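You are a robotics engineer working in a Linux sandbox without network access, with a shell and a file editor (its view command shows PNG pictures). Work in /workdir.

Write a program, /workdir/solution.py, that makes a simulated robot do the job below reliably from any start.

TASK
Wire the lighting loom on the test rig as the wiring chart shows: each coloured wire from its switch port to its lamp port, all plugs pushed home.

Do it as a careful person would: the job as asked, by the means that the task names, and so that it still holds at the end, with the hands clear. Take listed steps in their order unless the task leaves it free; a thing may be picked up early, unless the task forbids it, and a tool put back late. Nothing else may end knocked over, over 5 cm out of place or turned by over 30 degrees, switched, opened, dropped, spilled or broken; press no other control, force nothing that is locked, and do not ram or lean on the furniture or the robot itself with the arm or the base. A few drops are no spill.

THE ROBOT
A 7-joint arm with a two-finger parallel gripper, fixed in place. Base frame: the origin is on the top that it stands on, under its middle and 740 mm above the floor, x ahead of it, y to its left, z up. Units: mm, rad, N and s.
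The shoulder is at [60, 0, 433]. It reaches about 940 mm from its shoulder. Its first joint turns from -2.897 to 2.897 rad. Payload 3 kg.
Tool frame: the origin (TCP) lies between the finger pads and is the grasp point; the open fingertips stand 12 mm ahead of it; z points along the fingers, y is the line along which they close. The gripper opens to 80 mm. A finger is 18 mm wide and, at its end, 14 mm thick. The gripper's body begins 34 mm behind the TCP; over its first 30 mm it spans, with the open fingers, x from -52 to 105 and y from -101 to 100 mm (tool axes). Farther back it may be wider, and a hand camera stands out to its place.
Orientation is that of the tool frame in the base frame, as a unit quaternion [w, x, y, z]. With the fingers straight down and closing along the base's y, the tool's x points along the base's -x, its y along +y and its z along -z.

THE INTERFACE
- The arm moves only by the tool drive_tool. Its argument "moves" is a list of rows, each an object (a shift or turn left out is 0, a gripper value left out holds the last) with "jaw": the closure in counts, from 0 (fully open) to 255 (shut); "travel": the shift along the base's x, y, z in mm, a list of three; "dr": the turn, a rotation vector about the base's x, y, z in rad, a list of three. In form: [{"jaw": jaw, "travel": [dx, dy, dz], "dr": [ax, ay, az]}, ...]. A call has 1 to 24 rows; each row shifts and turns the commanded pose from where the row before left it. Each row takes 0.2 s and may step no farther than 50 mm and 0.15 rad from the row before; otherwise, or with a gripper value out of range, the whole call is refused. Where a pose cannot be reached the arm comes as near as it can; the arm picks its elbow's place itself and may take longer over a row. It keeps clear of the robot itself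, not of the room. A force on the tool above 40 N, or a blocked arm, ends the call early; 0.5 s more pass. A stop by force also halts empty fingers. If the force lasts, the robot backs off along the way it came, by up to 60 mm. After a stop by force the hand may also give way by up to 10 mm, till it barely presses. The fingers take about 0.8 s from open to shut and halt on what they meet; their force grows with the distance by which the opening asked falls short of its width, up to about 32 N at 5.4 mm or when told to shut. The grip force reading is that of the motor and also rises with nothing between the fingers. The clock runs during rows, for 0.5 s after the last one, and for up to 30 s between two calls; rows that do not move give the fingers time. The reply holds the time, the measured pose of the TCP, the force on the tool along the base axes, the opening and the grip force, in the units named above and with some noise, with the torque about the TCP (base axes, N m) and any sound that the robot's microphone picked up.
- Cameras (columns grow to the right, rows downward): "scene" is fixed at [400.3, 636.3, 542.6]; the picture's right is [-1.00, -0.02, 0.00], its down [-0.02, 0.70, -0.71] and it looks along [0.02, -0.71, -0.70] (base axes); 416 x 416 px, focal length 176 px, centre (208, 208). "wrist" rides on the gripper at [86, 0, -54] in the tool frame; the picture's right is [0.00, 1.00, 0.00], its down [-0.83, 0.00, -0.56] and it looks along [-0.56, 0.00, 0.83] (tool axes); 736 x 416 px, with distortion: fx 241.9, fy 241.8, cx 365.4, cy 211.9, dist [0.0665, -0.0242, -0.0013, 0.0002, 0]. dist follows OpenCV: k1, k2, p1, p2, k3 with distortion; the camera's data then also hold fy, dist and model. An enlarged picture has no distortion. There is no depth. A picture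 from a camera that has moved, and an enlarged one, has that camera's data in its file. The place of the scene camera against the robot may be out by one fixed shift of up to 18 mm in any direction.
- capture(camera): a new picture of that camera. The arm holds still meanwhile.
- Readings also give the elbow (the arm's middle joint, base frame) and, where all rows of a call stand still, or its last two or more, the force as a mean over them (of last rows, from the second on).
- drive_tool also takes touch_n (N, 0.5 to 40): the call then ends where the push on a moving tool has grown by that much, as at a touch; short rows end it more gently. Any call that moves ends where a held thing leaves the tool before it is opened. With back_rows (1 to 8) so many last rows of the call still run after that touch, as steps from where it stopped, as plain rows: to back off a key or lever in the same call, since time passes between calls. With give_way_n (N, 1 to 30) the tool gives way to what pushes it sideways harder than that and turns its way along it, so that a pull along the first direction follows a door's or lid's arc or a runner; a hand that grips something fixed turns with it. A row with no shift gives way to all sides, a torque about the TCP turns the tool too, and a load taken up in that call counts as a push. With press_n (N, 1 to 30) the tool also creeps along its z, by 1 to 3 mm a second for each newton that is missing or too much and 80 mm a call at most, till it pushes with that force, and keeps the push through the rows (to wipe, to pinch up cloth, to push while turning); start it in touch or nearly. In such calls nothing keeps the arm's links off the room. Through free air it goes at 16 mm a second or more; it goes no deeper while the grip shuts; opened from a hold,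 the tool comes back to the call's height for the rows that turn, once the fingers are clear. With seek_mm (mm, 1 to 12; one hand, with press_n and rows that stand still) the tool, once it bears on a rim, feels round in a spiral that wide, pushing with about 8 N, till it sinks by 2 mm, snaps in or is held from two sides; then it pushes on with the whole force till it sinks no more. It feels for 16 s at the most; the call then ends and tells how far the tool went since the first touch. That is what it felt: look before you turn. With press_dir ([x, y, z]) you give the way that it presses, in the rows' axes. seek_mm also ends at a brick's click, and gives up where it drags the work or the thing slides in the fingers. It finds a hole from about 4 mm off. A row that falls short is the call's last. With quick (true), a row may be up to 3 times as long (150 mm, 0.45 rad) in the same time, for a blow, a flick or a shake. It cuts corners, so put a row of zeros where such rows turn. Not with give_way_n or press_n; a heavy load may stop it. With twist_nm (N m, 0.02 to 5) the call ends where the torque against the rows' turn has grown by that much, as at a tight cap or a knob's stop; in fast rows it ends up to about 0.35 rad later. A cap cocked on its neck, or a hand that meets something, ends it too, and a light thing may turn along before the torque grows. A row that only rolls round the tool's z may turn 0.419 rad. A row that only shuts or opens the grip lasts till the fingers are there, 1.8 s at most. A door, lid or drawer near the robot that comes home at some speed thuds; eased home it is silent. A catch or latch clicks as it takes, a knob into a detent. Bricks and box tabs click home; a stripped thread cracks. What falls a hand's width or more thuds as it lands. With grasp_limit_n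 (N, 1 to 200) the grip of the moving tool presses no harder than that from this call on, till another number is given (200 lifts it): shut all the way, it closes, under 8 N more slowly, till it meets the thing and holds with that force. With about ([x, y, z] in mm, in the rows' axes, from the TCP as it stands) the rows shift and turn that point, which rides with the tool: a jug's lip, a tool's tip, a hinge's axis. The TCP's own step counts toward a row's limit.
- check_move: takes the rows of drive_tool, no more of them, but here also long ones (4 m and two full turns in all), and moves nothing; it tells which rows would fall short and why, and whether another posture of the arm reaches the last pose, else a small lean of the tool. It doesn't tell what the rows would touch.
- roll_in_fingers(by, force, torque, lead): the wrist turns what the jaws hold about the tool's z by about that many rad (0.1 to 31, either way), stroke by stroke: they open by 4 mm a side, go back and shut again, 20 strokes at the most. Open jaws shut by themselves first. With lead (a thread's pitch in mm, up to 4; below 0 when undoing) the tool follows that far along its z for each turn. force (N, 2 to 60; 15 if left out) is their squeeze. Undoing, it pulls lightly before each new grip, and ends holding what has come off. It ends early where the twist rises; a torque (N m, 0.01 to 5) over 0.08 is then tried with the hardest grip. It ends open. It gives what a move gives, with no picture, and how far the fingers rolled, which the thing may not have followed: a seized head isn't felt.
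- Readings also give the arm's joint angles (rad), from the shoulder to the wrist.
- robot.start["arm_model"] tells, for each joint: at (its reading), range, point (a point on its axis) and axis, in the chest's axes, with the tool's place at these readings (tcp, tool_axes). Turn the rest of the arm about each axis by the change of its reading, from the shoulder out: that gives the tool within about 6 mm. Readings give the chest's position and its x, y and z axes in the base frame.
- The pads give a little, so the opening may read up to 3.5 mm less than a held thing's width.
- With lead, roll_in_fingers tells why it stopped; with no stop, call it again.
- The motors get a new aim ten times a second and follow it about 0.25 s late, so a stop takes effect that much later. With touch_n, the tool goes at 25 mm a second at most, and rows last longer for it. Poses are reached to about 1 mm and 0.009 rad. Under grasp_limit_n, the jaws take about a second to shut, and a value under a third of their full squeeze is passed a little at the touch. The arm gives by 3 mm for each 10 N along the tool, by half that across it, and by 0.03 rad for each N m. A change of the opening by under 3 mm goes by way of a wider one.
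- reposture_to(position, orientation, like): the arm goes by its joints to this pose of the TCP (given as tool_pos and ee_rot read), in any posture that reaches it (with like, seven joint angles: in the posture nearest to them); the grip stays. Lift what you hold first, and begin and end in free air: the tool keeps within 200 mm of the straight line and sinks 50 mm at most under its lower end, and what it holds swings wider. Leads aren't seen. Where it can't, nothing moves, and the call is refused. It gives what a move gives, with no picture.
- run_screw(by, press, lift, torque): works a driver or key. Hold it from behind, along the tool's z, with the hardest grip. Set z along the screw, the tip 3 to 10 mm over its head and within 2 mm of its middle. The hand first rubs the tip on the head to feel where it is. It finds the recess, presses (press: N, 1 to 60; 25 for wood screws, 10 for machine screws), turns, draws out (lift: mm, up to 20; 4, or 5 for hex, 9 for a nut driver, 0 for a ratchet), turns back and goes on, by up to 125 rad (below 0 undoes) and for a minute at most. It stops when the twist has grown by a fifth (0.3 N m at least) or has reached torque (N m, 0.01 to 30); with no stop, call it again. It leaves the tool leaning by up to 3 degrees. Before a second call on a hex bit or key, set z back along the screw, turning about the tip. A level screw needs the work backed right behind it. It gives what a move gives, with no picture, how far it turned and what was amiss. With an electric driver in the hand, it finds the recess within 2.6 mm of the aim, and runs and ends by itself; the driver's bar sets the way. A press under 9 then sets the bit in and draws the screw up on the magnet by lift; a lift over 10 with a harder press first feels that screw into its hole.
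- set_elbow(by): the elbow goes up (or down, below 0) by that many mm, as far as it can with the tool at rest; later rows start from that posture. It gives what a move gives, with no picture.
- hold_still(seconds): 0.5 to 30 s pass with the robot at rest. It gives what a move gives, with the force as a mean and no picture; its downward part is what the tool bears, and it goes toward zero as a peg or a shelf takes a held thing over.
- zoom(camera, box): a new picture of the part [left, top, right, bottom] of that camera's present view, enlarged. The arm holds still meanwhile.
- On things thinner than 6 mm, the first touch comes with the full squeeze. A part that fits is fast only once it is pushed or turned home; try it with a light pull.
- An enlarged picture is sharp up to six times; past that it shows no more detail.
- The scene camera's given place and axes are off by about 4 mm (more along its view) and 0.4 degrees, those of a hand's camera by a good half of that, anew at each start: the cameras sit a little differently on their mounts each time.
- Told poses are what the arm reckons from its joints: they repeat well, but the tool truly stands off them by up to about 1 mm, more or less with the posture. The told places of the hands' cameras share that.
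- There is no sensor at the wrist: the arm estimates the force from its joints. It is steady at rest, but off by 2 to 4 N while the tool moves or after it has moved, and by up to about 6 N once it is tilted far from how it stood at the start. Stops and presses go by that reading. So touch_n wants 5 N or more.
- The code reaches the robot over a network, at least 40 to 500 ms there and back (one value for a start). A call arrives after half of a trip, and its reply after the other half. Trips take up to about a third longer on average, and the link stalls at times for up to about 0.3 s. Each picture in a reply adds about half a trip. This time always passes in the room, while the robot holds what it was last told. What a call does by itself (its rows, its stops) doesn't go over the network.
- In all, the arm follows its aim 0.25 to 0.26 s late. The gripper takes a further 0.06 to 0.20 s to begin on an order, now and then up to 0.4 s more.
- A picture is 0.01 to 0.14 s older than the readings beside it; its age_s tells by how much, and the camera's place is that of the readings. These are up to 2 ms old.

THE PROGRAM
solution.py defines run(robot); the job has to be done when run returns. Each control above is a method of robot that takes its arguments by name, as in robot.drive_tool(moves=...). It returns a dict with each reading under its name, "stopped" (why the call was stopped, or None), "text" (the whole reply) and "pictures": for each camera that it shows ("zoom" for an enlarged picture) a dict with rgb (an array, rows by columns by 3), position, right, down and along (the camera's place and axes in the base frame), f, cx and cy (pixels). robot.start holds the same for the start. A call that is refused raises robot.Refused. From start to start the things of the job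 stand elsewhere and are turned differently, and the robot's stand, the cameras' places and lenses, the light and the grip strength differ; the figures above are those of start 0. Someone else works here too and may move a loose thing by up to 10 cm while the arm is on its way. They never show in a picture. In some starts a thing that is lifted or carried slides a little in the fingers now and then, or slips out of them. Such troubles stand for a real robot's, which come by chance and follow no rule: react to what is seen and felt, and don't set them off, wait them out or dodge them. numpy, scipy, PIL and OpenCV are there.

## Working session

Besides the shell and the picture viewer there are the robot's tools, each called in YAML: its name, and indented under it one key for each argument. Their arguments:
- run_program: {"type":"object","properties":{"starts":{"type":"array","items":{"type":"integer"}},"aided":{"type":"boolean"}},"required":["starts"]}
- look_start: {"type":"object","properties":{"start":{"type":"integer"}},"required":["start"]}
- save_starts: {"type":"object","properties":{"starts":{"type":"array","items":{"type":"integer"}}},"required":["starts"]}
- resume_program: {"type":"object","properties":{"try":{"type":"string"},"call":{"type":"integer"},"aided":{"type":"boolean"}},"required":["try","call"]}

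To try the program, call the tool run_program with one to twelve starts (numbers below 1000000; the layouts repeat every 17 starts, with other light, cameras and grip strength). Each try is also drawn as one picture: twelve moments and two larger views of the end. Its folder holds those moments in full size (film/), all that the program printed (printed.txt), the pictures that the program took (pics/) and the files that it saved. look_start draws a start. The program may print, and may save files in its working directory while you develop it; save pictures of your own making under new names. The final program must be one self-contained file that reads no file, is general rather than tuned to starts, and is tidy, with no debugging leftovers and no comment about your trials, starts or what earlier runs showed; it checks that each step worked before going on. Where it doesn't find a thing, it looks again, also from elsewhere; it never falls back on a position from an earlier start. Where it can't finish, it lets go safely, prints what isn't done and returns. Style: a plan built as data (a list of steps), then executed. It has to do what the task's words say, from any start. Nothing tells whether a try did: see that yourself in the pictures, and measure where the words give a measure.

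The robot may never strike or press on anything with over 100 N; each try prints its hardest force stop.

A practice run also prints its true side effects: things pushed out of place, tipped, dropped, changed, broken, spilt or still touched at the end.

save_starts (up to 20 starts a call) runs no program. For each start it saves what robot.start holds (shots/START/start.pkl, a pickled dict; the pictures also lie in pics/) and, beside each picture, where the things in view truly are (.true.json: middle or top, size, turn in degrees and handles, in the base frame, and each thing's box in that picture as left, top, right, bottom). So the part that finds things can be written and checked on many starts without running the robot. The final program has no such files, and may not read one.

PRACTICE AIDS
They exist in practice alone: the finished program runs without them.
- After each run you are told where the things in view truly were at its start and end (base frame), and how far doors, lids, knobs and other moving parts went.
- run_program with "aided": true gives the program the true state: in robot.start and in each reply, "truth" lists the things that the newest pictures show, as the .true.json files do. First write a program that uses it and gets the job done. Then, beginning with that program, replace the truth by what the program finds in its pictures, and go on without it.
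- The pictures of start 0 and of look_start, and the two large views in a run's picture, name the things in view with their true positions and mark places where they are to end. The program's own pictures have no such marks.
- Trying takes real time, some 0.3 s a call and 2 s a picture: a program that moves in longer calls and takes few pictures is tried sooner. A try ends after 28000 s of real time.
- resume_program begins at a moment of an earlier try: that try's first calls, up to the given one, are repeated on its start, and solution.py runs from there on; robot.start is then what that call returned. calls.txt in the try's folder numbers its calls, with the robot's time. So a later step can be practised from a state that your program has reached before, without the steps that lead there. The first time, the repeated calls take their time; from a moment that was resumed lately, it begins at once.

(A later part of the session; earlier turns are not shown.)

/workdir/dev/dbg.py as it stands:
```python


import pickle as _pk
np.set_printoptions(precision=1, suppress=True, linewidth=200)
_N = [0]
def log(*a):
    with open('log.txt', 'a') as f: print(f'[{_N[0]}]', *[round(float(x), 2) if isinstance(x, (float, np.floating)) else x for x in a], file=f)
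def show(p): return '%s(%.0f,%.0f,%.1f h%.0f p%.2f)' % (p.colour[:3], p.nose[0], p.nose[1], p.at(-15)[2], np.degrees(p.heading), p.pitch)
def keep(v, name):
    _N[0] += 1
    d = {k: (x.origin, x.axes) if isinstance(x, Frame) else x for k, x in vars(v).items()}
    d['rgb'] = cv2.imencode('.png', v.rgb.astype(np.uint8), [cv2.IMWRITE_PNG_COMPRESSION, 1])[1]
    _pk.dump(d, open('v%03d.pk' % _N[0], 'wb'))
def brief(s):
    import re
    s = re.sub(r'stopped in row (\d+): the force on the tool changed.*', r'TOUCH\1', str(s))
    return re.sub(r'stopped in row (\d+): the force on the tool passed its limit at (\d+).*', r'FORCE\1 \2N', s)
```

View /workdir/pics/s.png

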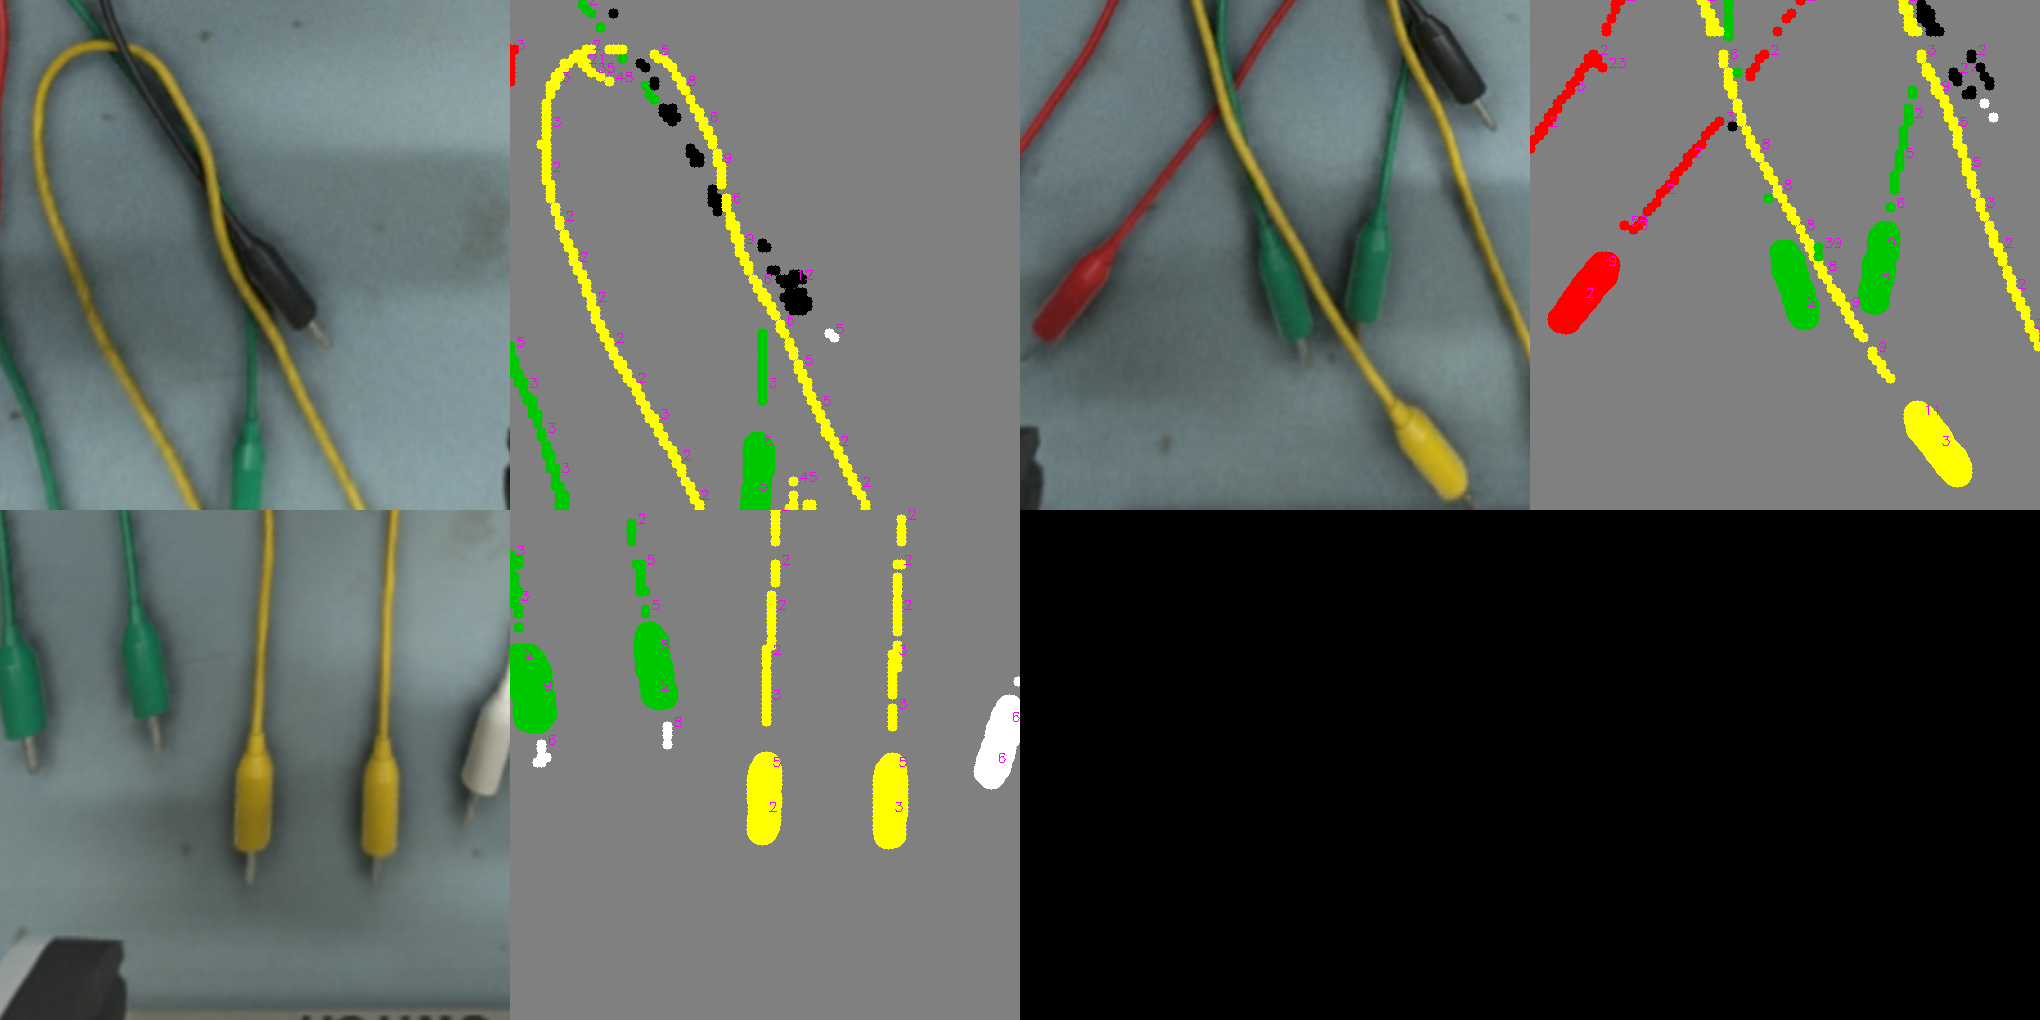

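```bash
cd /workdir && ls && wc -l src/* && cat build.sh && cat src/a_base.py src/b_rig.py src/c_ports.py
```

```text
build.sh
dev
pics
runs
shots
solution.py
src
start0
  191 src/a_base.py
   65 src/b_rig.py
   71 src/c_ports.py
   54 src/d_colours.py
  187 src/e_plugs.py
   76 src/f_chart.py
  123 src/g_grips.py
  108 src/h_arm.py
  296 src/j_work.py
   67 src/k_plan.py
 1238 total
#!/bin/bash
cd /workdir
if [ "$1" = final ]; then cat src/[a-y]_*.py | grep -v '#dbg$' > solution.py; else cat src/[a-y]_*.py dev/dbg.py $1 > solution.py; fi
python3 -c "import ast;ast.parse(open('solution.py').read())"; wc -l solution.py
"""Wires the lighting loom on the test rig as its chart shows.

Most of the work is done in the rig's frame: the origin lies on the bench under switch port 4,
x points into the rig, y to the left of someone who faces it, z up.
"""
import itertools
from collections import Counter, namedtuple

import cv2
import numpy as np
from scipy import ndimage
from scipy.optimize import least_squares, linear_sum_assignment
from scipy.spatial import cKDTree
from scipy.spatial.transform import Rotation

UP = np.array([0.0, 0.0, 1.0])

# The rig: where each port lies along its front, in mm.
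PORTS = {
    "HEADLAMP: HIGH": 280, "HEADLAMP: LOW": 240, "HEADLAMP: EARTH": 200,
    **{f"SWITCH {n}": 160 - 40 * n for n in range(1, 8)},
    "TAIL LAMP: TAIL": -195, "TAIL LAMP: STOP": -235,
    "INDICATOR: LEFT": -305, "INDICATOR: RIGHT": -345,
}
PORT_Z = 40.0
RIG_TOP = 80.0
BENCH_DEPTH = 340.0


class Trouble(Exception):
    """A step did not have the effect that it should have had."""


# ---------------------------------------------------------------- geometry

def wrap(angle):
    return (angle + np.pi) % (2 * np.pi) - np.pi


def unit(vectors):
    return vectors / (np.linalg.norm(vectors, axis=-1, keepdims=True) + 1e-9)


def turn(rotvec):
    return Rotation.from_rotvec(rotvec).as_matrix()


def ahead(heading):
    return np.array([np.cos(heading), np.sin(heading), 0.0])


def aside(heading):
    return np.array([-np.sin(heading), np.cos(heading), 0.0])


def tool_axes(heading, lean):
    """Fingers down and leaning toward the heading, with the camera behind them."""
    z = ahead(heading) * np.sin(lean) - UP * np.cos(lean)
    y = aside(heading)
    return np.column_stack([np.cross(y, z), y, z])


def lattice(*ranges):
    return np.stack(np.meshgrid(*ranges, indexing="ij"), -1).astype(float)


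class Frame:
    """A place and axes; local coordinates go out by to_world and come in by to_local."""

    def __init__(self, origin, axes):
        self.origin, self.axes = np.array(origin, float), np.array(axes, float)

    @classmethod
    def level(cls, x, y, heading):
        return cls([x, y, 0.0], turn(UP * heading))

    @classmethod
    def of_tool(cls, reply):
        return cls(reply["tool_pos"], Rotation.from_quat(np.roll(reply["ee_rot"], -1)).as_matrix())

    def to_world(self, points):
        return np.asarray(points, float) @ self.axes.T + self.origin

    def to_local(self, points):
        return (np.asarray(points, float) - self.origin) @ self.axes

    def carry(self, inner):
        return Frame(self.to_world(inner.origin), self.axes @ inner.axes)

    def relate(self, other):
        return Frame(self.to_local(other.origin), self.axes.T @ other.axes)

    def inverse(self):
        return self.relate(Frame.level(0, 0, 0))


def hand_pose(x, y, z, heading=0.0, lean=0.0):
    return Frame([x, y, z], tool_axes(heading, lean))


def at_height(pose, z):
    return Frame([*pose.origin[:2], z], pose.axes)


def shifted(pose, shift):
    return Frame(pose.origin + shift, pose.axes)


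def port_place(port):
    return np.array([0.0, PORTS[port], PORT_Z])


# ---------------------------------------------------------------- pictures

def sample(image, pixels, outside=0.0):
    """The image's values at an array of (column, row) places."""
    flat = np.asarray(pixels, np.float32).reshape(-1, 2)
    padded = np.pad(flat, ((0, -len(flat) % 1024), (0, 0))).reshape(-1, 1024, 2)
    values = cv2.remap(image, padded, None, cv2.INTER_LINEAR, borderValue=(outside,) * 4)
    return values.reshape((-1,) + image.shape[2:])[:len(flat)].reshape(np.shape(pixels)[:-1] + image.shape[2:])


class View:
    """One picture with its camera."""

    def __init__(self, picture):
        self.rgb = np.asarray(picture["rgb"], np.float32)
        axes = np.column_stack([picture["right"], picture["down"], picture["along"]])
        self.camera = Frame(picture["position"], Rotation.from_matrix(axes).as_matrix())
        self.focal = np.array([picture["f"], picture.get("fy") or picture["f"]], float)
        self.centre = np.array([picture["cx"], picture["cy"]], float) - 0.5
        self.dist = picture.get("dist")
        self.base = None
        self.tool = None
        self.opening = None
        self.maps = None

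    def project(self, points):
        local = self.camera.to_local(points)
        depth = np.maximum(local[..., 2], 1e-3)
        x, y = local[..., 0] / depth, local[..., 1] / depth
        r2 = x * x + y * y
        if self.dist is not None:
            k1, k2, p1, p2, k3 = self.dist
            r = np.minimum(r2, 3.3)
            gain = 1 + r * (k1 + r * (k2 + r * k3))
            x, y = (x * gain + 2 * p1 * x * y + p2 * (r + 2 * x * x),
                    y * gain + 2 * p2 * x * y + p1 * (r + 2 * y * y))
        pixels = np.stack([x, y], -1) * self.focal + self.centre
        return np.where((r2 < 4.0)[..., None], pixels, -1000.0)

    def inside(self, pixels, margin=1):
        size = np.array(self.rgb.shape[1::-1])
        return np.all((pixels >= margin) & (pixels <= size - 1 - margin), -1)

    def rays(self, pixels):
        flat = (np.asarray(pixels, float) - self.centre) / self.focal
        if self.dist is not None:
            straight = cv2.undistortPoints(flat.reshape(-1, 1, 2), np.eye(3), np.asarray(self.dist, float))
            flat = straight.reshape(flat.shape)
        return unit(np.concatenate([flat, np.ones_like(flat[..., :1])], -1)) @ self.camera.axes.T

    def on_level(self, pixels, z):
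        """Where the rays through the pixels reach the height z."""
        rays = self.rays(pixels)
        return self.camera.origin + rays * (z - self.camera.origin[2]) / np.minimum(rays[..., 2:], -1e-3)

    def behind_fingers(self, points):
        """Which points the fingers or the gripper's body hide from the hand's camera."""
        if self.tool is None:
            return np.zeros(np.shape(points)[:-1], bool)
        eye = self.tool.to_local(self.camera.origin)
        ray = self.tool.to_local(points) - eye
        hidden = np.zeros(ray.shape[:-1], bool)
        for x in (11.0, 0.0, -11.0):
            share = (x - eye[0]) / np.minimum(ray[..., 0], -1e-3)
            y = np.abs(eye[1] + share * ray[..., 1]) - self.opening / 2
            z = eye[2] + share * ray[..., 2]
            finger = (z < 13.5) & (y > -1.5) & (y < 17 + np.clip(-z, 0, 30) * 0.5)
            hidden |= (share < 1) & (finger | (z < -31))
        return hidden

    def shows(self, points):
        return self.inside(self.project(points)) & ~self.behind_fingers(points)


def tones(rgb):
    """Log brightness, redness and yellowness: shade changes only the first."""
    r, g, b = np.moveaxis(np.log(np.asarray(rgb, np.float32) + 6.0), -1, 0)
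    return np.stack([(r + g + b) / 3, r - g, (r + g) / 2 - b], -1)


# ---------------------------------------------------------------- finding the rig

RED_LAMP = np.array([35.0, -215.0, 98.0])


def rig_swatches():
    """Points on the rig and the bench, with their rough tones and their weights."""
    grey, cream, bench = (140, 142, 140), (205, 200, 165), (135, 160, 170)
    patches = [
        ((10, 60), np.arange(-130, 131, 20), RIG_TOP, cream, 1.5),
        ((25, 45), (-130, -112, 112, 130), RIG_TOP, cream, 1.5),
        ((27, 43), np.arange(-90, 91, 20), RIG_TOP, (75, 75, 72), 1.0),
        ((10, 35), (186, 294, -178, -252, -360), RIG_TOP, grey, 1.0),
        ((28, 42), (233, 247), 102, (200, 200, 190), 2.0),
        ((30, 40), (-220, -210), 98, (165, 35, 40), 1.0),
        ((33, 37), (-308, -342), 91, (200, 120, 35), 1.0),
        ((-60, -120), np.arange(-340, 301, 40), 0, bench, 0.7),
    ]
    points, colours, weights = [], [], []
    for xs, ys, z, colour, weight in patches:
        patch = lattice(xs, ys, [z]).reshape(-1, 3)
        points.append(patch)
        colours += [colour] * len(patch)
        weights += [weight] * len(patch)
    return np.vstack(points), tones(colours), np.array(weights)


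def rig_likeness(view, shades, poses):
    """How well the picture matches the rig at each (x, y, heading): about 1 at best."""
    points, wanted, weights = rig_swatches()
    cos, sin = np.cos(poses[:, 2:]), np.sin(poses[:, 2:])
    world = np.stack([poses[:, :1] + cos * points[:, 0] - sin * points[:, 1],
                      poses[:, 1:2] + sin * points[:, 0] + cos * points[:, 1],
                      0 * cos + points[:, 2]], -1)
    weight = (weights * view.shows(world))[..., None]
    total = weight.sum(1, keepdims=True) + 1e-6
    seen = sample(shades, view.project(world))
    seen = seen - (seen * weight).sum(1, keepdims=True) / total
    model = wanted - (wanted * weight).sum(1, keepdims=True) / total
    spread = np.sqrt((weight * seen ** 2).sum((1, 2)) * (weight * model ** 2).sum((1, 2))) + 1e-6
    return (weight * seen * model).sum((1, 2)) / spread * np.sqrt(total.ravel() / weights.sum())


def spot_rig(view):
    """The best guess (likeness, frame) at the rig in one picture, searched from each red spot."""
    shades = tones(view.rgb)
    red = ((shades[..., 1] > 0.6) & (view.rgb[..., 0] > 50)).astype(np.uint8)
    red = cv2.morphologyEx(red, cv2.MORPH_OPEN, np.ones((3, 3), np.uint8))
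    headings = np.arange(0, 2 * np.pi, 0.03)
    offsets = np.array([(turn(UP * h) @ RED_LAMP)[:2] for h in headings])
    nudges = lattice(*[np.arange(-3, 4)] * 3).reshape(-1, 3) * [1, 1, 0.003]
    best = (0.0, None)
    for spot in cv2.connectedComponentsWithStats(red)[3][1:]:
        lamp = view.on_level(spot, RED_LAMP[2])[:2]
        if np.linalg.norm(lamp) > 1100:
            continue
        poses = np.column_stack([lamp - offsets, headings])
        for step in (6, 3, 1):
            poses = poses[rig_likeness(view, shades, poses).argmax()] + nudges * step
        likeness = rig_likeness(view, shades, poses)
        if likeness.max() > best[0]:
            best = (likeness.max(), Frame.level(*poses[likeness.argmax()]))
    return best

# ---------------------------------------------------------------- the ports

def port_pattern(scale):
    """A port as seen from the front: hole, chamfer, bright ring, dark outline, panel."""
    reach = np.arange(-7.5, 7.6, scale)
    radius = np.linalg.norm(lattice(reach, reach), axis=-1)
    shade = np.interp(radius, [2.0, 2.4, 3.0, 3.4, 5.7, 6.1, 6.5, 6.9], [0.15, 0.55, 0.55, 1, 1, 0.2, 0.2, 0.8])
    return cv2.GaussianBlur(shade.astype(np.float32), (0, 0), 0.3 / scale)


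def peak(scores):
    """The place of the highest score, to a fraction of a cell."""
    index = np.array(np.unravel_index(scores.argmax(), scores.shape))
    place = index.astype(float)
    for axis, step in enumerate(np.eye(scores.ndim, dtype=int)):
        if 0 < index[axis] < scores.shape[axis] - 1:
            low, top, high = (scores[tuple(index + k * step)] for k in (-1, 0, 1))
            place[axis] += 0.5 * (high - low) / (2 * top - low - high + 1e-9)
    return place


def port_scores(view, place, reach, scale=0.25):
    """How much the panel looks like an empty port, on a grid round the place."""
    span = np.arange(-reach - 7.5, reach + 7.6, scale)
    patch = sample(view.rgb.mean(-1), view.project(place + lattice([0], span, span)[0]))
    return cv2.matchTemplate(patch, port_pattern(scale), cv2.TM_CCOEFF_NORMED)


def find_port(view, place, reach, scale=0.25):
    """Where an empty port near the place shows on the panel, or None."""
    scores = port_scores(view, place, reach, scale)
    found = place + np.r_[0, peak(scores) * scale - reach]
    rim = found + lattice([0], [-4, 4], [-4, 4])
    return found if scores.max() > 0.62 and view.shows(rim).all() else None


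def find_ports(view, reach):
    """The pixels of the empty ports that the picture shows large enough, by name."""
    pixels = {}
    for name, y in PORTS.items():
        place = np.array([0, y, PORT_Z])
        cross = view.project(place + [[0, 0, 0], [0, 1, 0], [0, 0, 1]])
        if view.inside(cross).all() and np.linalg.svd(cross[1:] - cross[0])[1][1] > 0.7:
            found = find_port(view, place, reach)
            if found is not None:
                pixels[name] = view.project(found)
    return pixels


def fit_ports(sightings, free_mount):
    """The corrections to the rig's frame and to the camera's mount that best explain the ports seen."""
    cameras = [view.camera for view, _ in sightings]

    def corrections(x):
        return Frame.level(x[0], x[1], x[2] / 300), Frame(x[3:6], turn(x[6:9] / 500))

    def misfit(x):
        rig, mount = corrections(x)
        terms = [x[3:] * (0.4 if free_mount else 100.0)]
        for (view, pixels), camera in zip(sightings, cameras):
            view.camera = camera.carry(mount)
            places = rig.to_world([[0, PORTS[name], PORT_Z] for name in pixels])
            per_pixel = view.camera.to_local(places)[:, 2:] / view.focal
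            terms.append(((view.project(places) - list(pixels.values())) * per_pixel).ravel() / 0.5)
            view.camera = camera
        return np.concatenate(terms)

    fit = least_squares(misfit, np.zeros(9), loss="soft_l1")
    return (*corrections(fit.x), 0.5 * np.median(np.abs(fit.fun[6:])))
```

```bash
cd /workdir && cat src/d_colours.py src/e_plugs.py src/f_chart.py
```

```text
# ---------------------------------------------------------------- the wires' colours

HUES = {"red": 0.45, "orange": 1.05, "yellow": 1.45, "green": -2.9, "blue": -2.1}
COLOURS = [*HUES, "black", "white"]


def ramp(value, low, high):
    return np.clip((value - low) / (high - low), 0, 1)


def hue_shares(shades):
    """For each hue, how surely each pixel has it."""
    hue = np.arctan2(shades[..., 2], shades[..., 1])
    nearest = np.argmin([np.abs(wrap(hue - h)) for h in HUES.values()], 0)
    strength = np.hypot(shades[..., 1], shades[..., 2])
    return {colour: (nearest == k) * ramp(strength, 0.22, 0.5 if colour in ("blue", "green") else 0.8)
            for k, colour in enumerate(HUES)}


def against_bench(view):
    """The picture's tones less those of the bare bench round each pixel."""
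    shades = tones(cv2.GaussianBlur(view.rgb, (0, 0), 0.6))
    small = np.ascontiguousarray(shades[2::4, 2::4])
    floor = view.on_level(lattice(*map(np.arange, small.shape[:2]))[..., ::-1] * 4 + 2, 0)
    bench = (floor[..., 0] < -5) & (floor[..., 0] > -BENCH_DEPTH) & (np.abs(floor[..., 1]) < 500)
    bench &= ~view.behind_fingers(floor)
    usual = np.median(small[bench] if bench.sum() > 50 else small.reshape(-1, 3), 0)
    bare = bench & (np.abs(small - usual) < [0.7, 0.06, 0.06]).all(-1)
    weight = cv2.GaussianBlur(bare.astype(np.float32), (0, 0), 5)[..., None]
    local = (cv2.GaussianBlur(small * bare[..., None], (0, 0), 5) + 0.002 * usual) / (weight + 0.002)
    return shades - cv2.resize(local, shades.shape[1::-1])


def colour_maps(view):
    """For each wire colour, a map of how surely each pixel shows it."""
    if view.maps is None:
        shades = against_bench(view)
        bright, red, yellow = np.moveaxis(shades, -1, 0)
        maps = hue_shares(shades - np.float32([0, 0.05, 0.05]))
        plain = 1 - ramp(np.hypot(red - 0.1, yellow - 0.1), 0.15, 0.3)
        fringe = ndimage.maximum_filter(maps["red"] + maps["orange"] + maps["yellow"], 7)
        maps["black"] = ndimage.grey_closing(plain * ramp(-bright, 0.5, 0.85), 3)
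        maps["white"] = plain * (1 - fringe) * ramp(0.6 * bright + 1.6 * (red + yellow), 0.1, 0.3)
        view.maps = {colour: share.astype(np.float32) for colour, share in maps.items()}
    return view.maps


def evidence(view, colour, pixels):
    """How surely the pixels show the colour, and how far they can tell: other wires may hide it."""
    maps = colour_maps(view)
    others = sum(share for name, share in maps.items() if name != colour)
    return sample(maps[colour], pixels), np.clip(1 - sample(others, pixels), 0, 1)


# ---------------------------------------------------------------- plugs and wires

PIN = 13.0
PLUG_RADIUS = 5.5
WIRE_RADIUS = 1.8
# The coloured part as a stack of cylinders (rear, front, radius), measured from the base of the pin.
PLUG_PROFILE = [(-24.8, 0, 5.5), (-27.5, -24, 4.9), (-30, -27, 4.2), (-32, -29, 3.6), (-38, -31, 2.7),
                (-46, -37, WIRE_RADIUS)]


class Plug(namedtuple("Plug", "colour nose heading pitch")):
    """A plug's pose: the base of its pin, and where the pin points."""

    @property
    def frame(self):
        return Frame(self.nose, turn(UP * self.heading) @ turn([0, -self.pitch, 0]))

    def at(self, along):
        return self.nose + np.multiply.outer(along, self.frame.axes[:, 0])

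    def moved(self, change):
        """The plug shifted (ahead, aside, up) and turned (heading, pitch) about the middle of its body."""
        middle = self.at(-15) + turn(UP * self.heading) @ change[:3]
        turned = Plug(self.colour, middle, wrap(self.heading + change[3]), self.pitch + change[4])
        return turned._replace(nose=turned.at(15))

    def settled(self):
        """The plug set flat on the bench if it was seen nearly so."""
        flat = abs(self.pitch) < 0.09 and self.at(-15)[2] < PLUG_RADIUS + 3
        return self._replace(nose=np.r_[self.nose[:2], PLUG_RADIUS], pitch=0.0) if flat else self

    def outline_distance(self, eye, rays):
        """By how much each ray passes outside the plug's outline, in mm."""
        eye, rays = self.frame.to_local(eye), rays @ self.frame.axes
        across = np.hypot(rays[:, 1], rays[:, 2]) + 1e-6
        nearest = eye - rays * (rays[:, 1:] @ eye[1:] / across ** 2)[:, None]
        offset = np.hypot(nearest[:, 1], nearest[:, 2])
        distances = []
        for rear, front, radius in PLUG_PROFILE:
            slant = np.abs(rays[:, 0]) * np.sqrt(np.maximum(radius ** 2 - offset ** 2, 0))
            beyond = np.maximum(nearest[:, 0] - front, rear - nearest[:, 0]) * across - slant
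            distances.append(np.maximum(offset - radius, beyond))
        return np.min(distances, 0)


def seen_on_bench(view, points):
    """Which points the picture shows against the bench, not against the rig or the robot's stand."""
    eye = view.camera.origin
    slope = (points - eye) / np.maximum(eye[2] - points[..., 2:], 1)
    ground = eye + slope * eye[2]
    plate = view.base.to_local(eye + slope * (eye[2] - 85))
    stand = (np.abs(plate[..., :2] - [-20, 50]) < 182).all(-1)
    stand |= np.linalg.norm(ground - view.base.origin, axis=-1) < 135
    return view.shows(points) & (ground[..., 0] < -2) & ~stand


def colour_at(views, colour, points):
    """How surely the points have the colour, by all the pictures that show them."""
    seen, known = 0.03, 0.1
    for view in views:
        share, trust = evidence(view, colour, view.project(points))
        shown = seen_on_bench(view, points)
        seen, known = seen + share * shown, known + np.maximum(trust, share) * shown
    return (seen / known).astype(np.float32)


def plug_pattern(heading, cell):
    """Weights that add up to about 1 over a plug with its wire, and to about 0 over anything else."""
    reach = np.arange(-28, 29) * cell
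    grid = lattice(reach, reach)
    along, across = grid @ ahead(heading)[:2] - 15, np.abs(grid @ aside(heading)[:2])
    body = (along < -1) & (along > -26)
    parts = [
        (0.7, body & (across < 4.8)),
        (0.3, (along < -30) & (along > -54) & (across < 1.6)),
        (-0.5, body & (across > 8) & (across < 11)),
        (-0.3, (along < -35) & (along > -50) & (across > 4.5) & (across < 8)),
        (-0.3, (along > 4) & (along < 10) & (across < 6)),
        (-0.15, (along > 4) & (along < 24) & (across < 2)),
    ]
    return sum(weight * part / part.sum() for weight, part in parts).astype(np.float32)


def spot_plugs(views, colour, low, high, level, cell=1.5):
    """Rough poses of what looks like a plug at that height in a rectangle, likeliest first."""
    points = lattice(np.arange(low[0], high[0], cell), np.arange(low[1], high[1], cell), [level])[:, :, 0]
    shares = colour_at(views, colour, points)
    headings = np.arange(-np.pi, np.pi, np.pi / 24)
    scores = np.array([cv2.filter2D(shares, -1, plug_pattern(h, cell), borderType=cv2.BORDER_CONSTANT)
                       for h in headings])
    best, plugs = scores.max(0), []
    while best.max() > 0.42 and len(plugs) < 4:
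        i, j = np.unravel_index(best.argmax(), best.shape)
        heading = headings[scores[:, i, j].argmax()]
        plugs.append(Plug(colour, points[i, j] + 15 * ahead(heading), heading, 0.0))
        local = plugs[-1].frame.to_local(points)
        best[(np.abs(local[..., 0] + 20) < 35) & (np.abs(local[..., 1]) < 9)] = 0
    return plugs


def outline_samples(view, plug, step=0.7):
    """Rays round the plug, with how surely each shows its colour and how far each can tell."""
    sight = unit(plug.at(-15) - view.camera.origin)
    side = unit(np.cross(plug.frame.axes[:, 0], sight))
    lengthwise = np.cross(sight, side)
    half = 23 * plug.frame.axes[:, 0] @ lengthwise + 9
    grid = lattice(np.arange(-half, half, step), np.arange(-10, 10.1, step)).reshape(-1, 2)
    points = plug.at(-19) + grid @ [lengthwise, side]
    points = points[(points - plug.at(-44)) @ lengthwise > 0]
    points = points[view.shows(points) if plug.colour in HUES else seen_on_bench(view, points)]
    if len(points) == 0:
        return np.zeros((0, 3)), np.zeros(0), np.zeros(0)
    return (unit(points - view.camera.origin), *evidence(view, plug.colour, view.project(points)))


def fit_plugs(views, plugs):
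    """The poses whose outlines together best match the pictures, and the overlap of the two (0 to 1)."""
    def moved(x):
        return [plug.moved(change * [1, 1, 1, 0.05, 0.05]) for plug, change in zip(plugs, x[1:].reshape(-1, 5))]

    def drawn(x):
        distance = np.min([np.concatenate([plug.outline_distance(eye, rays) for eye, rays, *_ in samples])
                           for plug in moved(x)], 0)
        return 0.5 - 0.5 * np.tanh((distance - 0.2 - 0.6 * np.tanh(x[0])) / (2 * blur))

    for blur in (1.0, 0.4):
        samples = [(view.camera.origin, *outline_samples(view, plug)) for view in views for plug in plugs]
        shares, trust = (np.concatenate([s[k] for s in samples]) for k in (2, 3))
        if trust.sum() < 500:
            return plugs, 0.0
        fit = least_squares(lambda x: np.r_[(drawn(x) - shares) * trust, 0.3 * x], np.zeros(1 + 5 * len(plugs)),
                            max_nfev=15, ftol=1e-3)
        model, plugs = drawn(fit.x), moved(fit.x)
    return plugs, np.minimum(model, shares) @ trust / (np.maximum(model, shares) @ trust + 1)


def find_plugs(views, colour, low, high, wanted):
    """Up to so many loose plugs of the colour within a rectangle, likeliest first."""
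    found = []
    for level in (PLUG_RADIUS, 15, 25, 35):
        guesses = spot_plugs(views, colour, low, high, level)
        fits = [fit_plugs(views, [guess]) for guess in guesses]
        if len(guesses) > 1 and np.linalg.norm(guesses[0].at(-15) - guesses[1].at(-15)) < 20 and fits[0][1] < 0.8:
            fits.append(fit_plugs(views, guesses[:2]))
        for plugs, overlap in sorted(fits, key=lambda fit: -fit[1]):
            for plug in plugs:
                new = all(np.linalg.norm(plug.at(-20) - other.at(-20)) > 9 for other in found)
                in_port = plug.nose[0] > -10 and plug.nose[2] > PORT_Z - 10
                if overlap > 0.62 and 1.5 < plug.at(-15)[2] < 60 and new and not in_port:
                    found.append(plug)
        if len(found) >= wanted:
            break
    return found[:wanted]


class Beads(namedtuple("Beads", "points radii colours")):
    """Wires and plugs as strings of balls."""

    def only(self, chosen):
        return Beads(*(field[chosen] for field in self))


def find_beads(views, middle, reach=85.0, cell=1.5):
    """The balls round a place that fit inside one colour in all the pictures."""
    span = np.arange(-reach, reach, cell)
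    points = lattice(middle[0] + span[span < -middle[0] - 2], middle[1] + span, np.arange(WIRE_RADIUS, 50, cell))
    pixels = [view.project(points) for view in views]
    sizes = np.array([view.camera.to_local(points)[..., 2] / view.focal[0] for view in views])
    shown = np.array([view.shows(points) for view in views])
    on_bench = np.array([seen_on_bench(view, points) for view in views])
    covered = np.all([sample(sum(colour_maps(view).values()), place[:, :, 0], 1.0) > 0.5
                      for view, place in zip(views, pixels)], 0)
    parts = []
    for colour in COLOURS:
        usable = shown if colour in HUES else on_bench
        depths = sizes * [sample(cv2.GaussianBlur(cv2.distanceTransform(
            np.uint8(colour_maps(view)[colour] > 0.5), cv2.DIST_L2, 5), (0, 0), 0.7), place)
            for view, place in zip(views, pixels)]
        room = np.where(usable, depths, 9).min(0) * (usable.sum(0) > 1)
        core = (room > 0.8) & (room > 0.85 * ndimage.maximum_filter(room, (5, 5, 9)))
        half_hidden = (usable * depths)[..., 0].max(0) * covered * (ndimage.maximum_filter(room.max(2), 9) < 0.8)
        core[..., 0] |= (half_hidden > 1.5) & (half_hidden < 3)
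        radii = np.where(room[core] > 3.4, np.minimum(room[core], PLUG_RADIUS), WIRE_RADIUS)
        parts.append((points[core], radii, np.full(len(radii), colour)))
    return Beads(*map(np.concatenate, zip(*parts)))


# ---------------------------------------------------------------- reading the chart

LAMP_PORTS = [name for name in PORTS if not name.startswith("SWITCH")]
LETTER_WIDTHS = {"I ": 10, ":": 12, "FLT": 22, "EPS": 24, "ACDHNR": 26, "GO": 28, "M": 30, "W": 34}


def on_chart(y, z):
    """Points of the board that leans behind the rig."""
    y, z = np.meshgrid(y, z)
    return np.stack([64 + 0.32 * z, y, z], -1)


def cropped(ink, size):
    rows, columns = np.nonzero(ink > 0.45 * ink.max())
    part = ink[rows.min():rows.max() + 1, columns.min():columns.max() + 1]
    return cv2.resize(part, size, interpolation=cv2.INTER_AREA)


def lettering(text):
    """The text in bold capitals."""
    cells = []
    for letter in text:
        cell = np.zeros((25, next(w for group, w in LETTER_WIDTHS.items() if letter in group)), np.float32)
        if letter == ":":
            cell[7:12, 4:8] = cell[20:, 4:8] = 1
        elif letter != " ":
            glyph = cv2.putText(np.zeros((130, 130), np.uint8), letter, (12, 110), cv2.FONT_HERSHEY_SIMPLEX, 4, 1, 16)
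            margin = 0 if letter in "ATW" else 2
            cell[:, margin:cell.shape[1] - margin] = cropped(np.float32(glyph), (cell.shape[1] - 2 * margin, 25))
        cells.append(cell)
    return np.hstack(cells)


def text_likeness(ink, text):
    pair = [cv2.GaussianBlur(cropped(line, (200, 16)), (0, 0), 1.3) for line in (ink, lettering(text))]
    return np.corrcoef(pair[0].ravel(), pair[1].ravel())[0, 1]


def text_lines(ink):
    """The long lines of print, from the top down: each one's row and its ink, set level."""
    letters = ndimage.binary_opening(ink > 0.35, np.ones((7, 1)))
    labels, count = ndimage.label(ndimage.maximum_filter(letters, (3, 41)))
    lines = []
    for label in range(1, count + 1):
        rows, columns = np.nonzero(labels == label)
        if np.ptp(columns) > 200 and np.ptp(rows) < 50:
            slope = np.polyfit(columns, rows, 1)[0]
            shear = np.array([[1, 0, 0], [-slope, 1, slope * columns.mean()]])
            lines.append((rows.mean(), cv2.warpAffine(ink * (labels == label), shear, ink.shape[::-1])))
    return sorted(lines, key=lambda line: line[0])


def parse_chart(view):
    """For each colour its switch port and its lamp port, or None if the picture leaves doubt."""
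    rgb = sample(view.rgb, view.project(on_chart(np.arange(80, -250, -0.5), np.arange(335, 95, -0.5))))
    paper = cv2.blur(ndimage.grey_closing(cv2.blur(rgb, (3, 3)), (45, 1, 1)), (15, 15))
    ink = 1 - rgb.mean(-1) / (paper.mean(-1) + 1)
    gutter = 230 + ndimage.uniform_filter1d(ink[40:-40].mean(0), 31)[230:330].argmin()
    lines = [(row, [text_likeness(line, name) for name in LAMP_PORTS])
             for row, line in text_lines(np.ascontiguousarray(ink[:, gutter:gutter + 326]))]
    lines = [(row, likeness) for row, likeness in lines if max(likeness) > 0.5]
    if len(lines) != len(LAMP_PORTS):
        return None
    shades = np.median((tones(rgb) - tones(paper))[:, gutter - 225:gutter - 175], 1)
    swatches = np.array([np.median(shades[int(row) - 4:int(row) + 5], 0) for row, _ in lines])
    hues = np.array(list(hue_shares(swatches).values()))
    dark, plain = ramp(-swatches[:, 0], 0.3, 0.8), 1 - hues.sum(0)
    colour_scores = np.column_stack([*hues, plain * dark, plain * (1 - dark)])
    lamp_scores = np.array([likeness for _, likeness in lines])
    (rows, colours), (_, lamps) = (linear_sum_assignment(-scores) for scores in (colour_scores, lamp_scores))
    log("chart", colour_scores[rows, colours].min(), (100 * lamp_scores[rows, lamps]).round(), (100 * np.sort(lamp_scores)[:, -2]).round())  #dbg
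    if colour_scores[rows, colours].min() < 0.5 or lamp_scores[rows, lamps].min() < 0.5:
        return None
    return {COLOURS[colour]: (f"SWITCH {row + 1}", LAMP_PORTS[lamp]) for row, colour, lamp in zip(rows, colours, lamps)}
```

```bash
cd /workdir && cat src/g_grips.py src/h_arm.py
```

```text
# ---------------------------------------------------------------- choosing a grip

LEAN = 0.3                  # keeps the gripper's body off the lamps when the plug is home
HEADINGS = (-0.75, 2.4)     # the headings to which the wrist turns without a change of posture
FINGER = 14.0               # a finger's thickness
HOVER = 13.5                # a wire above this height can be brushed aside

# The hand's corners in the tool's frame: its body, the camera and what stands opposite, the fingertips.
HAND = np.vstack([corners.reshape(-1, 3) for corners in (
    lattice([-18, 18], [-100, 100], [-34]), lattice([-27, 27], [-100, 100], [-60]),
    lattice([-52, 105], [-45, 45], [-56]), lattice([-9, 9], [-27, 27], [12]))])

Grip = namedtuple("Grip", "kind cost pose heading skew lean gap entry")


def tip_drop(lean):
    """How far the fingertips reach below the TCP."""
    return 12 * np.cos(lean) + 9 * abs(np.sin(lean))


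class Surroundings:
    """A loose plug with the wires round it and the plugs that are already in their ports."""

    def __init__(self, plug, beads, filled):
        self.plug, self.beads = plug, beads
        self.rigid = lattice(np.arange(-46, 0, 8), [PORTS[port] for port in filled], [PORT_Z]).reshape(-1, 3)
        along, across, above = plug.frame.to_local(beads.points).T
        self.own = beads.colours == plug.colour
        body = self.own & (along > -48) & (along < 6) & (np.abs(across) < 5) & (np.abs(above) < 10)
        pin = np.isin(beads.colours, ["black", "white"]) & (np.abs(along - 7) < 9) & (np.abs(across) < 3) & (above < 6)
        self.itself = body | pin
        self.trailing = self.own & (along < 0) & (np.abs(across) < 5 - 0.08 * along)

    def hand_fits(self, places, axes, gap):
        """At which of the places the hand keeps off the rig and the plugs in it."""
        x, y, z = np.moveaxis((self.rigid - places[..., None, :]) @ axes, -1, 0)
        body = (np.abs(x) < 27) & (np.abs(y) < 107) & (z < -27.5)
        fingers = (np.abs(x) < 15) & (np.abs(y) < gap / 2 + FINGER + 2 - 0.5 * z)
        return ~(body | fingers).any(-1) & (places[..., 0] + (HAND @ axes[0]).max() < -4)

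    def way_in(self, wires, place, heading, lean):
        """The nearest offset at which shut fingers pass between the hovering wires, and its cost."""
        span = np.arange(-48, 49, 4)
        offsets = lattice(span, span, [0]).reshape(-1, 3)
        overlap = finger_overlap(wires, place + offsets, heading, lean, FINGER).max(1, initial=-9)
        costs = 0.06 * np.linalg.norm(offsets, axis=1) + 20 * ramp(overlap, -4, 1)
        costs[~self.hand_fits(place + offsets, tool_axes(heading, lean), 0)] = np.inf
        return offsets[costs.argmin()], costs.min()

    def grip(self, kind, cost, target, heading, skew, lean, gap, others):
        """The grip, with the cost of whatever is in the fingers' way added; None where the hand does not fit."""
        place = np.r_[target[:2], max(tip_drop(lean) + 1.2, target[2] + 7.5)]
        if not HEADINGS[0] <= heading <= HEADINGS[1] or not self.hand_fits(place, tool_axes(heading, lean), gap):
            return None
        near = others & (np.linalg.norm(self.beads.points - place, axis=1) < 85)
        low, high = (self.beads.only(near & ((self.beads.points[:, 2] > HOVER) == side)) for side in (False, True))
        along, across, _ = ((low.points - place) @ turn(UP * heading)).T
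        tips = place[2] - tip_drop(lean) + np.clip(along + 6, 0, 18) * np.sin(lean)
        rise = np.maximum(low.points[:, 2] + low.radii - tips, 0)
        between = (np.abs(across) < gap / 2 - 1) & (rise > 0)
        hindrance = np.where(rise > 5, 25, rise * (0.6 + 4 * abs(lean)) + 4 * between)
        cost += (hindrance * ramp(finger_overlap(low, place, heading, lean, gap / 2 + FINGER), -2, 1)).max(initial=0)
        entry = None
        if (finger_overlap(high, place, heading, lean, gap / 2 + FINGER) > -4).any():
            entry, detour = self.way_in(high.only(slice(None, None, 2)), place, heading, lean)
            cost += 0.5 + detour
        return Grip(kind, cost, Frame(place, tool_axes(heading, lean)), heading, skew, lean, gap, entry)

    def plug_grips(self):
        """Grips on the plug's body: leaning, to take it to its port, or upright, to shift it first."""
        plug = self.plug
        leaning = np.clip(LEAN + plug.pitch, 0.0, 0.36)
        kinds = [("leaning", 0, 0, leaning), ("upright", 3, 0, 0.0), ("upright", 4, np.pi, 0.0)]
        skews = (0, 0.15, -0.15, 0.3, -0.3, 0.45, -0.45)
        for (kind, cost, flip, lean), along, skew in itertools.product(kinds, (-21, -16, -10), skews):
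            heading = wrap(plug.heading + skew + flip)
            for slack, shift in ((9, 0), (5, 0), (9, 2), (9, -2)):
                extra = 0.2 * (along + 21) + 5 * abs(skew) + 0.3 * (slack < 9) + 0.2 * abs(shift)
                yield self.grip(kind, cost + extra, plug.at(along) + shift * aside(heading), heading, skew, lean,
                                2 * PLUG_RADIUS + slack + 24 * abs(skew), ~self.itself)

    def wire_grips(self):
        """Grips on the wire behind the plug, to draw the plug out of a crowd."""
        points, wire = self.beads.points, self.own & (self.beads.radii < 3)
        point, course = self.plug.at(-40), -self.plug.frame.axes[:, 0]
        for length in range(8, 72, 8):
            near = wire & (np.linalg.norm(points - point - 8 * course, axis=1) < 5)
            step = points[near].mean(0) - point if near.any() else 8 * course
            point, course = point + step, unit(course + unit(step))
            itself = wire & (np.linalg.norm(np.cross(points - point, course), axis=1) < 5)
            if near.any() and length > 8:
                for flip in (np.pi, 0):
                    heading = wrap(np.arctan2(course[1], course[0]) + flip)
                    yield self.grip("wire", 7 + 0.03 * length, point, heading, 0, 0.0, 12, ~itself)

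    def grips(self):
        return [grip for grip in (*self.plug_grips(), *self.wire_grips()) if grip is not None]

    def free_place(self, grip, held):
        """A pose of the hand that lays the held plug, turned toward the rig, where there is room beside it."""
        axes = tool_axes(np.clip(grip.heading - wrap(self.plug.heading + grip.skew), HEADINGS[0], 3.0), grip.lean)
        span = np.arange(-56, 57, 4)
        start = self.plug.at(-15)
        middles = np.clip(start + lattice(span, span, [0]).reshape(-1, 3), [-260, -300, 0], [-52, 360, 0])
        middles[:, 2] = PLUG_RADIUS + 2
        places = middles - axes @ held.to_world([-15, 0, 0])
        places[:, 2] = np.maximum(places[:, 2], tip_drop(grip.lean) + 3)
        others = self.beads.only(~self.itself & ~self.trailing).only(slice(None, None, 2))
        offset = np.abs(others.points - middles[:, None])
        overlap = others.radii + np.minimum(34 - offset[..., 0], 30 - offset[..., 1])
        costs = (overlap * np.where(others.points[:, 2] < HOVER + 5, 1.0, 0.4)).max(1, initial=0)
        costs += 0.05 * np.linalg.norm(middles - start, axis=1) + 99 * ~self.hand_fits(places, axes, 20)
        return Frame(places[costs.argmin()], axes) if costs.min() < 99 else shifted(grip.pose, [-50, 0, 3])


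def finger_overlap(beads, places, heading, lean, half_width):
    """By how much each bead reaches into the space that the fingers pass on their way down."""
    offset = beads.points - places[..., None, :]
    along, across = offset @ ahead(heading), np.abs(offset @ aside(heading))
    front, rear = 9.5 + 10 * np.sin(lean), 9.5 + offset[..., 2] * np.tan(lean)
    return beads.radii + np.minimum(np.minimum(front - along, rear + along), half_width - across)


# ---------------------------------------------------------------- the arm

def jaw_counts(gap):
    return int(np.clip(round(255 * (1 - gap / 80)), 0, 255))


class Arm:
    """The robot's controls, in the rig's frame."""

    def __init__(self, robot):
        self.robot = robot
        self.reply = robot.start
        self.rig = Frame.level(0, 0, 0)
        self.mount = Frame.level(0, 0, 0)
        self.order = Frame.of_tool(robot.start)
        self.tool_from_camera = View(robot.start["pictures"]["wrist"]).camera.relate(self.order)
        self.heard = ""

    @property
    def tool(self):
        return self.rig.relate(Frame.of_tool(self.reply))

    @property
    def aim(self):
        return self.rig.relate(self.order)

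    @property
    def force(self):
        return np.array(self.reply["ft_force"]) @ self.rig.axes

    @property
    def opening(self):
        return self.reply["opening"]

    def rows_to(self, poses, step, swing):
        """Rows through the poses, rounded so that the rounding does not add up."""
        rows, last = [], self.order
        for pose in map(self.rig.carry, poses):
            shift = pose.origin - last.origin
            twist = Rotation.from_matrix(pose.axes @ last.axes.T).as_rotvec()
            shares = np.linspace(0, 1, int(max(np.linalg.norm(shift) / step, np.linalg.norm(twist) / swing)) + 2)
            shifts, twists = (np.diff(np.outer(shares, whole).round(digits), axis=0).round(digits).tolist()
                              for whole, digits in ((shift, 1), (twist, 3)))
            rows += [{"travel": travel, "dr": dr} for travel, dr in zip(shifts, twists)]
            last = pose
        return rows

    def reaches(self, *poses):
        try:
            return "short" not in self.robot.check_move(moves=self.rows_to(poses, 1000.0, 4.0))["text"]
        except self.robot.Refused:
            return False

    def drive(self, rows, **options):
        self.reply = self.robot.drive_tool(moves=rows, **options)
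        self.heard += str(self.reply.get("heard") or "")
        if self.reply["stopped"] or self.reply.get("heard"): log("   !", brief(self.reply["stopped"]), self.reply.get("heard"), self.tool.origin, self.force)  #dbg
        return not self.reply["stopped"]

    def move(self, *poses, step=35.0, gap=None, rest=0, **options):
        """Drives through the poses; tells whether it got to the last one without a stop."""
        rows = self.rows_to(poses, step, min(0.12, step / 150)) + [{"travel": [0, 0, 0]} for _ in range(rest)]
        if gap is not None:
            rows[0]["jaw"] = jaw_counts(gap)
        for first in range(0, len(rows), 24):
            if not self.drive(rows[first:first + 24], **options):
                self.order = Frame.of_tool(self.reply)
                return False
        self.order = self.rig.carry(poses[-1])
        if rest > 1:
            self.order = Frame.of_tool(self.reply)
        return True

    def go(self, *poses, **options):
        """A move through free air, which has to arrive."""
        if not self.move(*poses, **options) or np.linalg.norm(self.tool.origin - poses[-1].origin) > 6:
            raise Trouble("the hand did not get where it was sent")

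    def feel_for_hole(self):
        self.drive([{"travel": [0, 0, 0]}] * 3, press_n=18, seek_mm=6, press_dir=self.rig.axes[:, 0].tolist())
        self.order = Frame.of_tool(self.reply)

    def set_gap(self, gap):
        for _ in range(2):
            if self.drive([{"jaw": jaw_counts(gap)}]):
                return
            self.order = Frame.of_tool(self.reply)

    def view(self, reply, name):
        view = View(reply["pictures"][name])
        view.base, view.camera = self.rig.inverse(), self.rig.relate(view.camera)
        view.tool, view.opening = view.camera.carry(self.tool_from_camera), self.opening
        view.camera = view.camera.carry(self.mount)
        keep(view, name)  #dbg
        return view

    def look(self):
        return self.view(self.robot.capture(camera="wrist"), "wrist")

    def look_closely(self, points):
        """An enlarged picture of the points."""
        wide = View(self.robot.start["pictures"]["wrist"])
        wide.camera = self.tool.carry(self.tool_from_camera.relate(self.mount))
        pixels = np.clip(wide.project(points), 0, wide.rgb.shape[1::-1]).reshape(-1, 2)
        box = [int(edge) for edge in (*pixels.min(0), *pixels.max(0))]
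        return self.view(self.robot.zoom(camera="wrist", box=box), "zoom")
```

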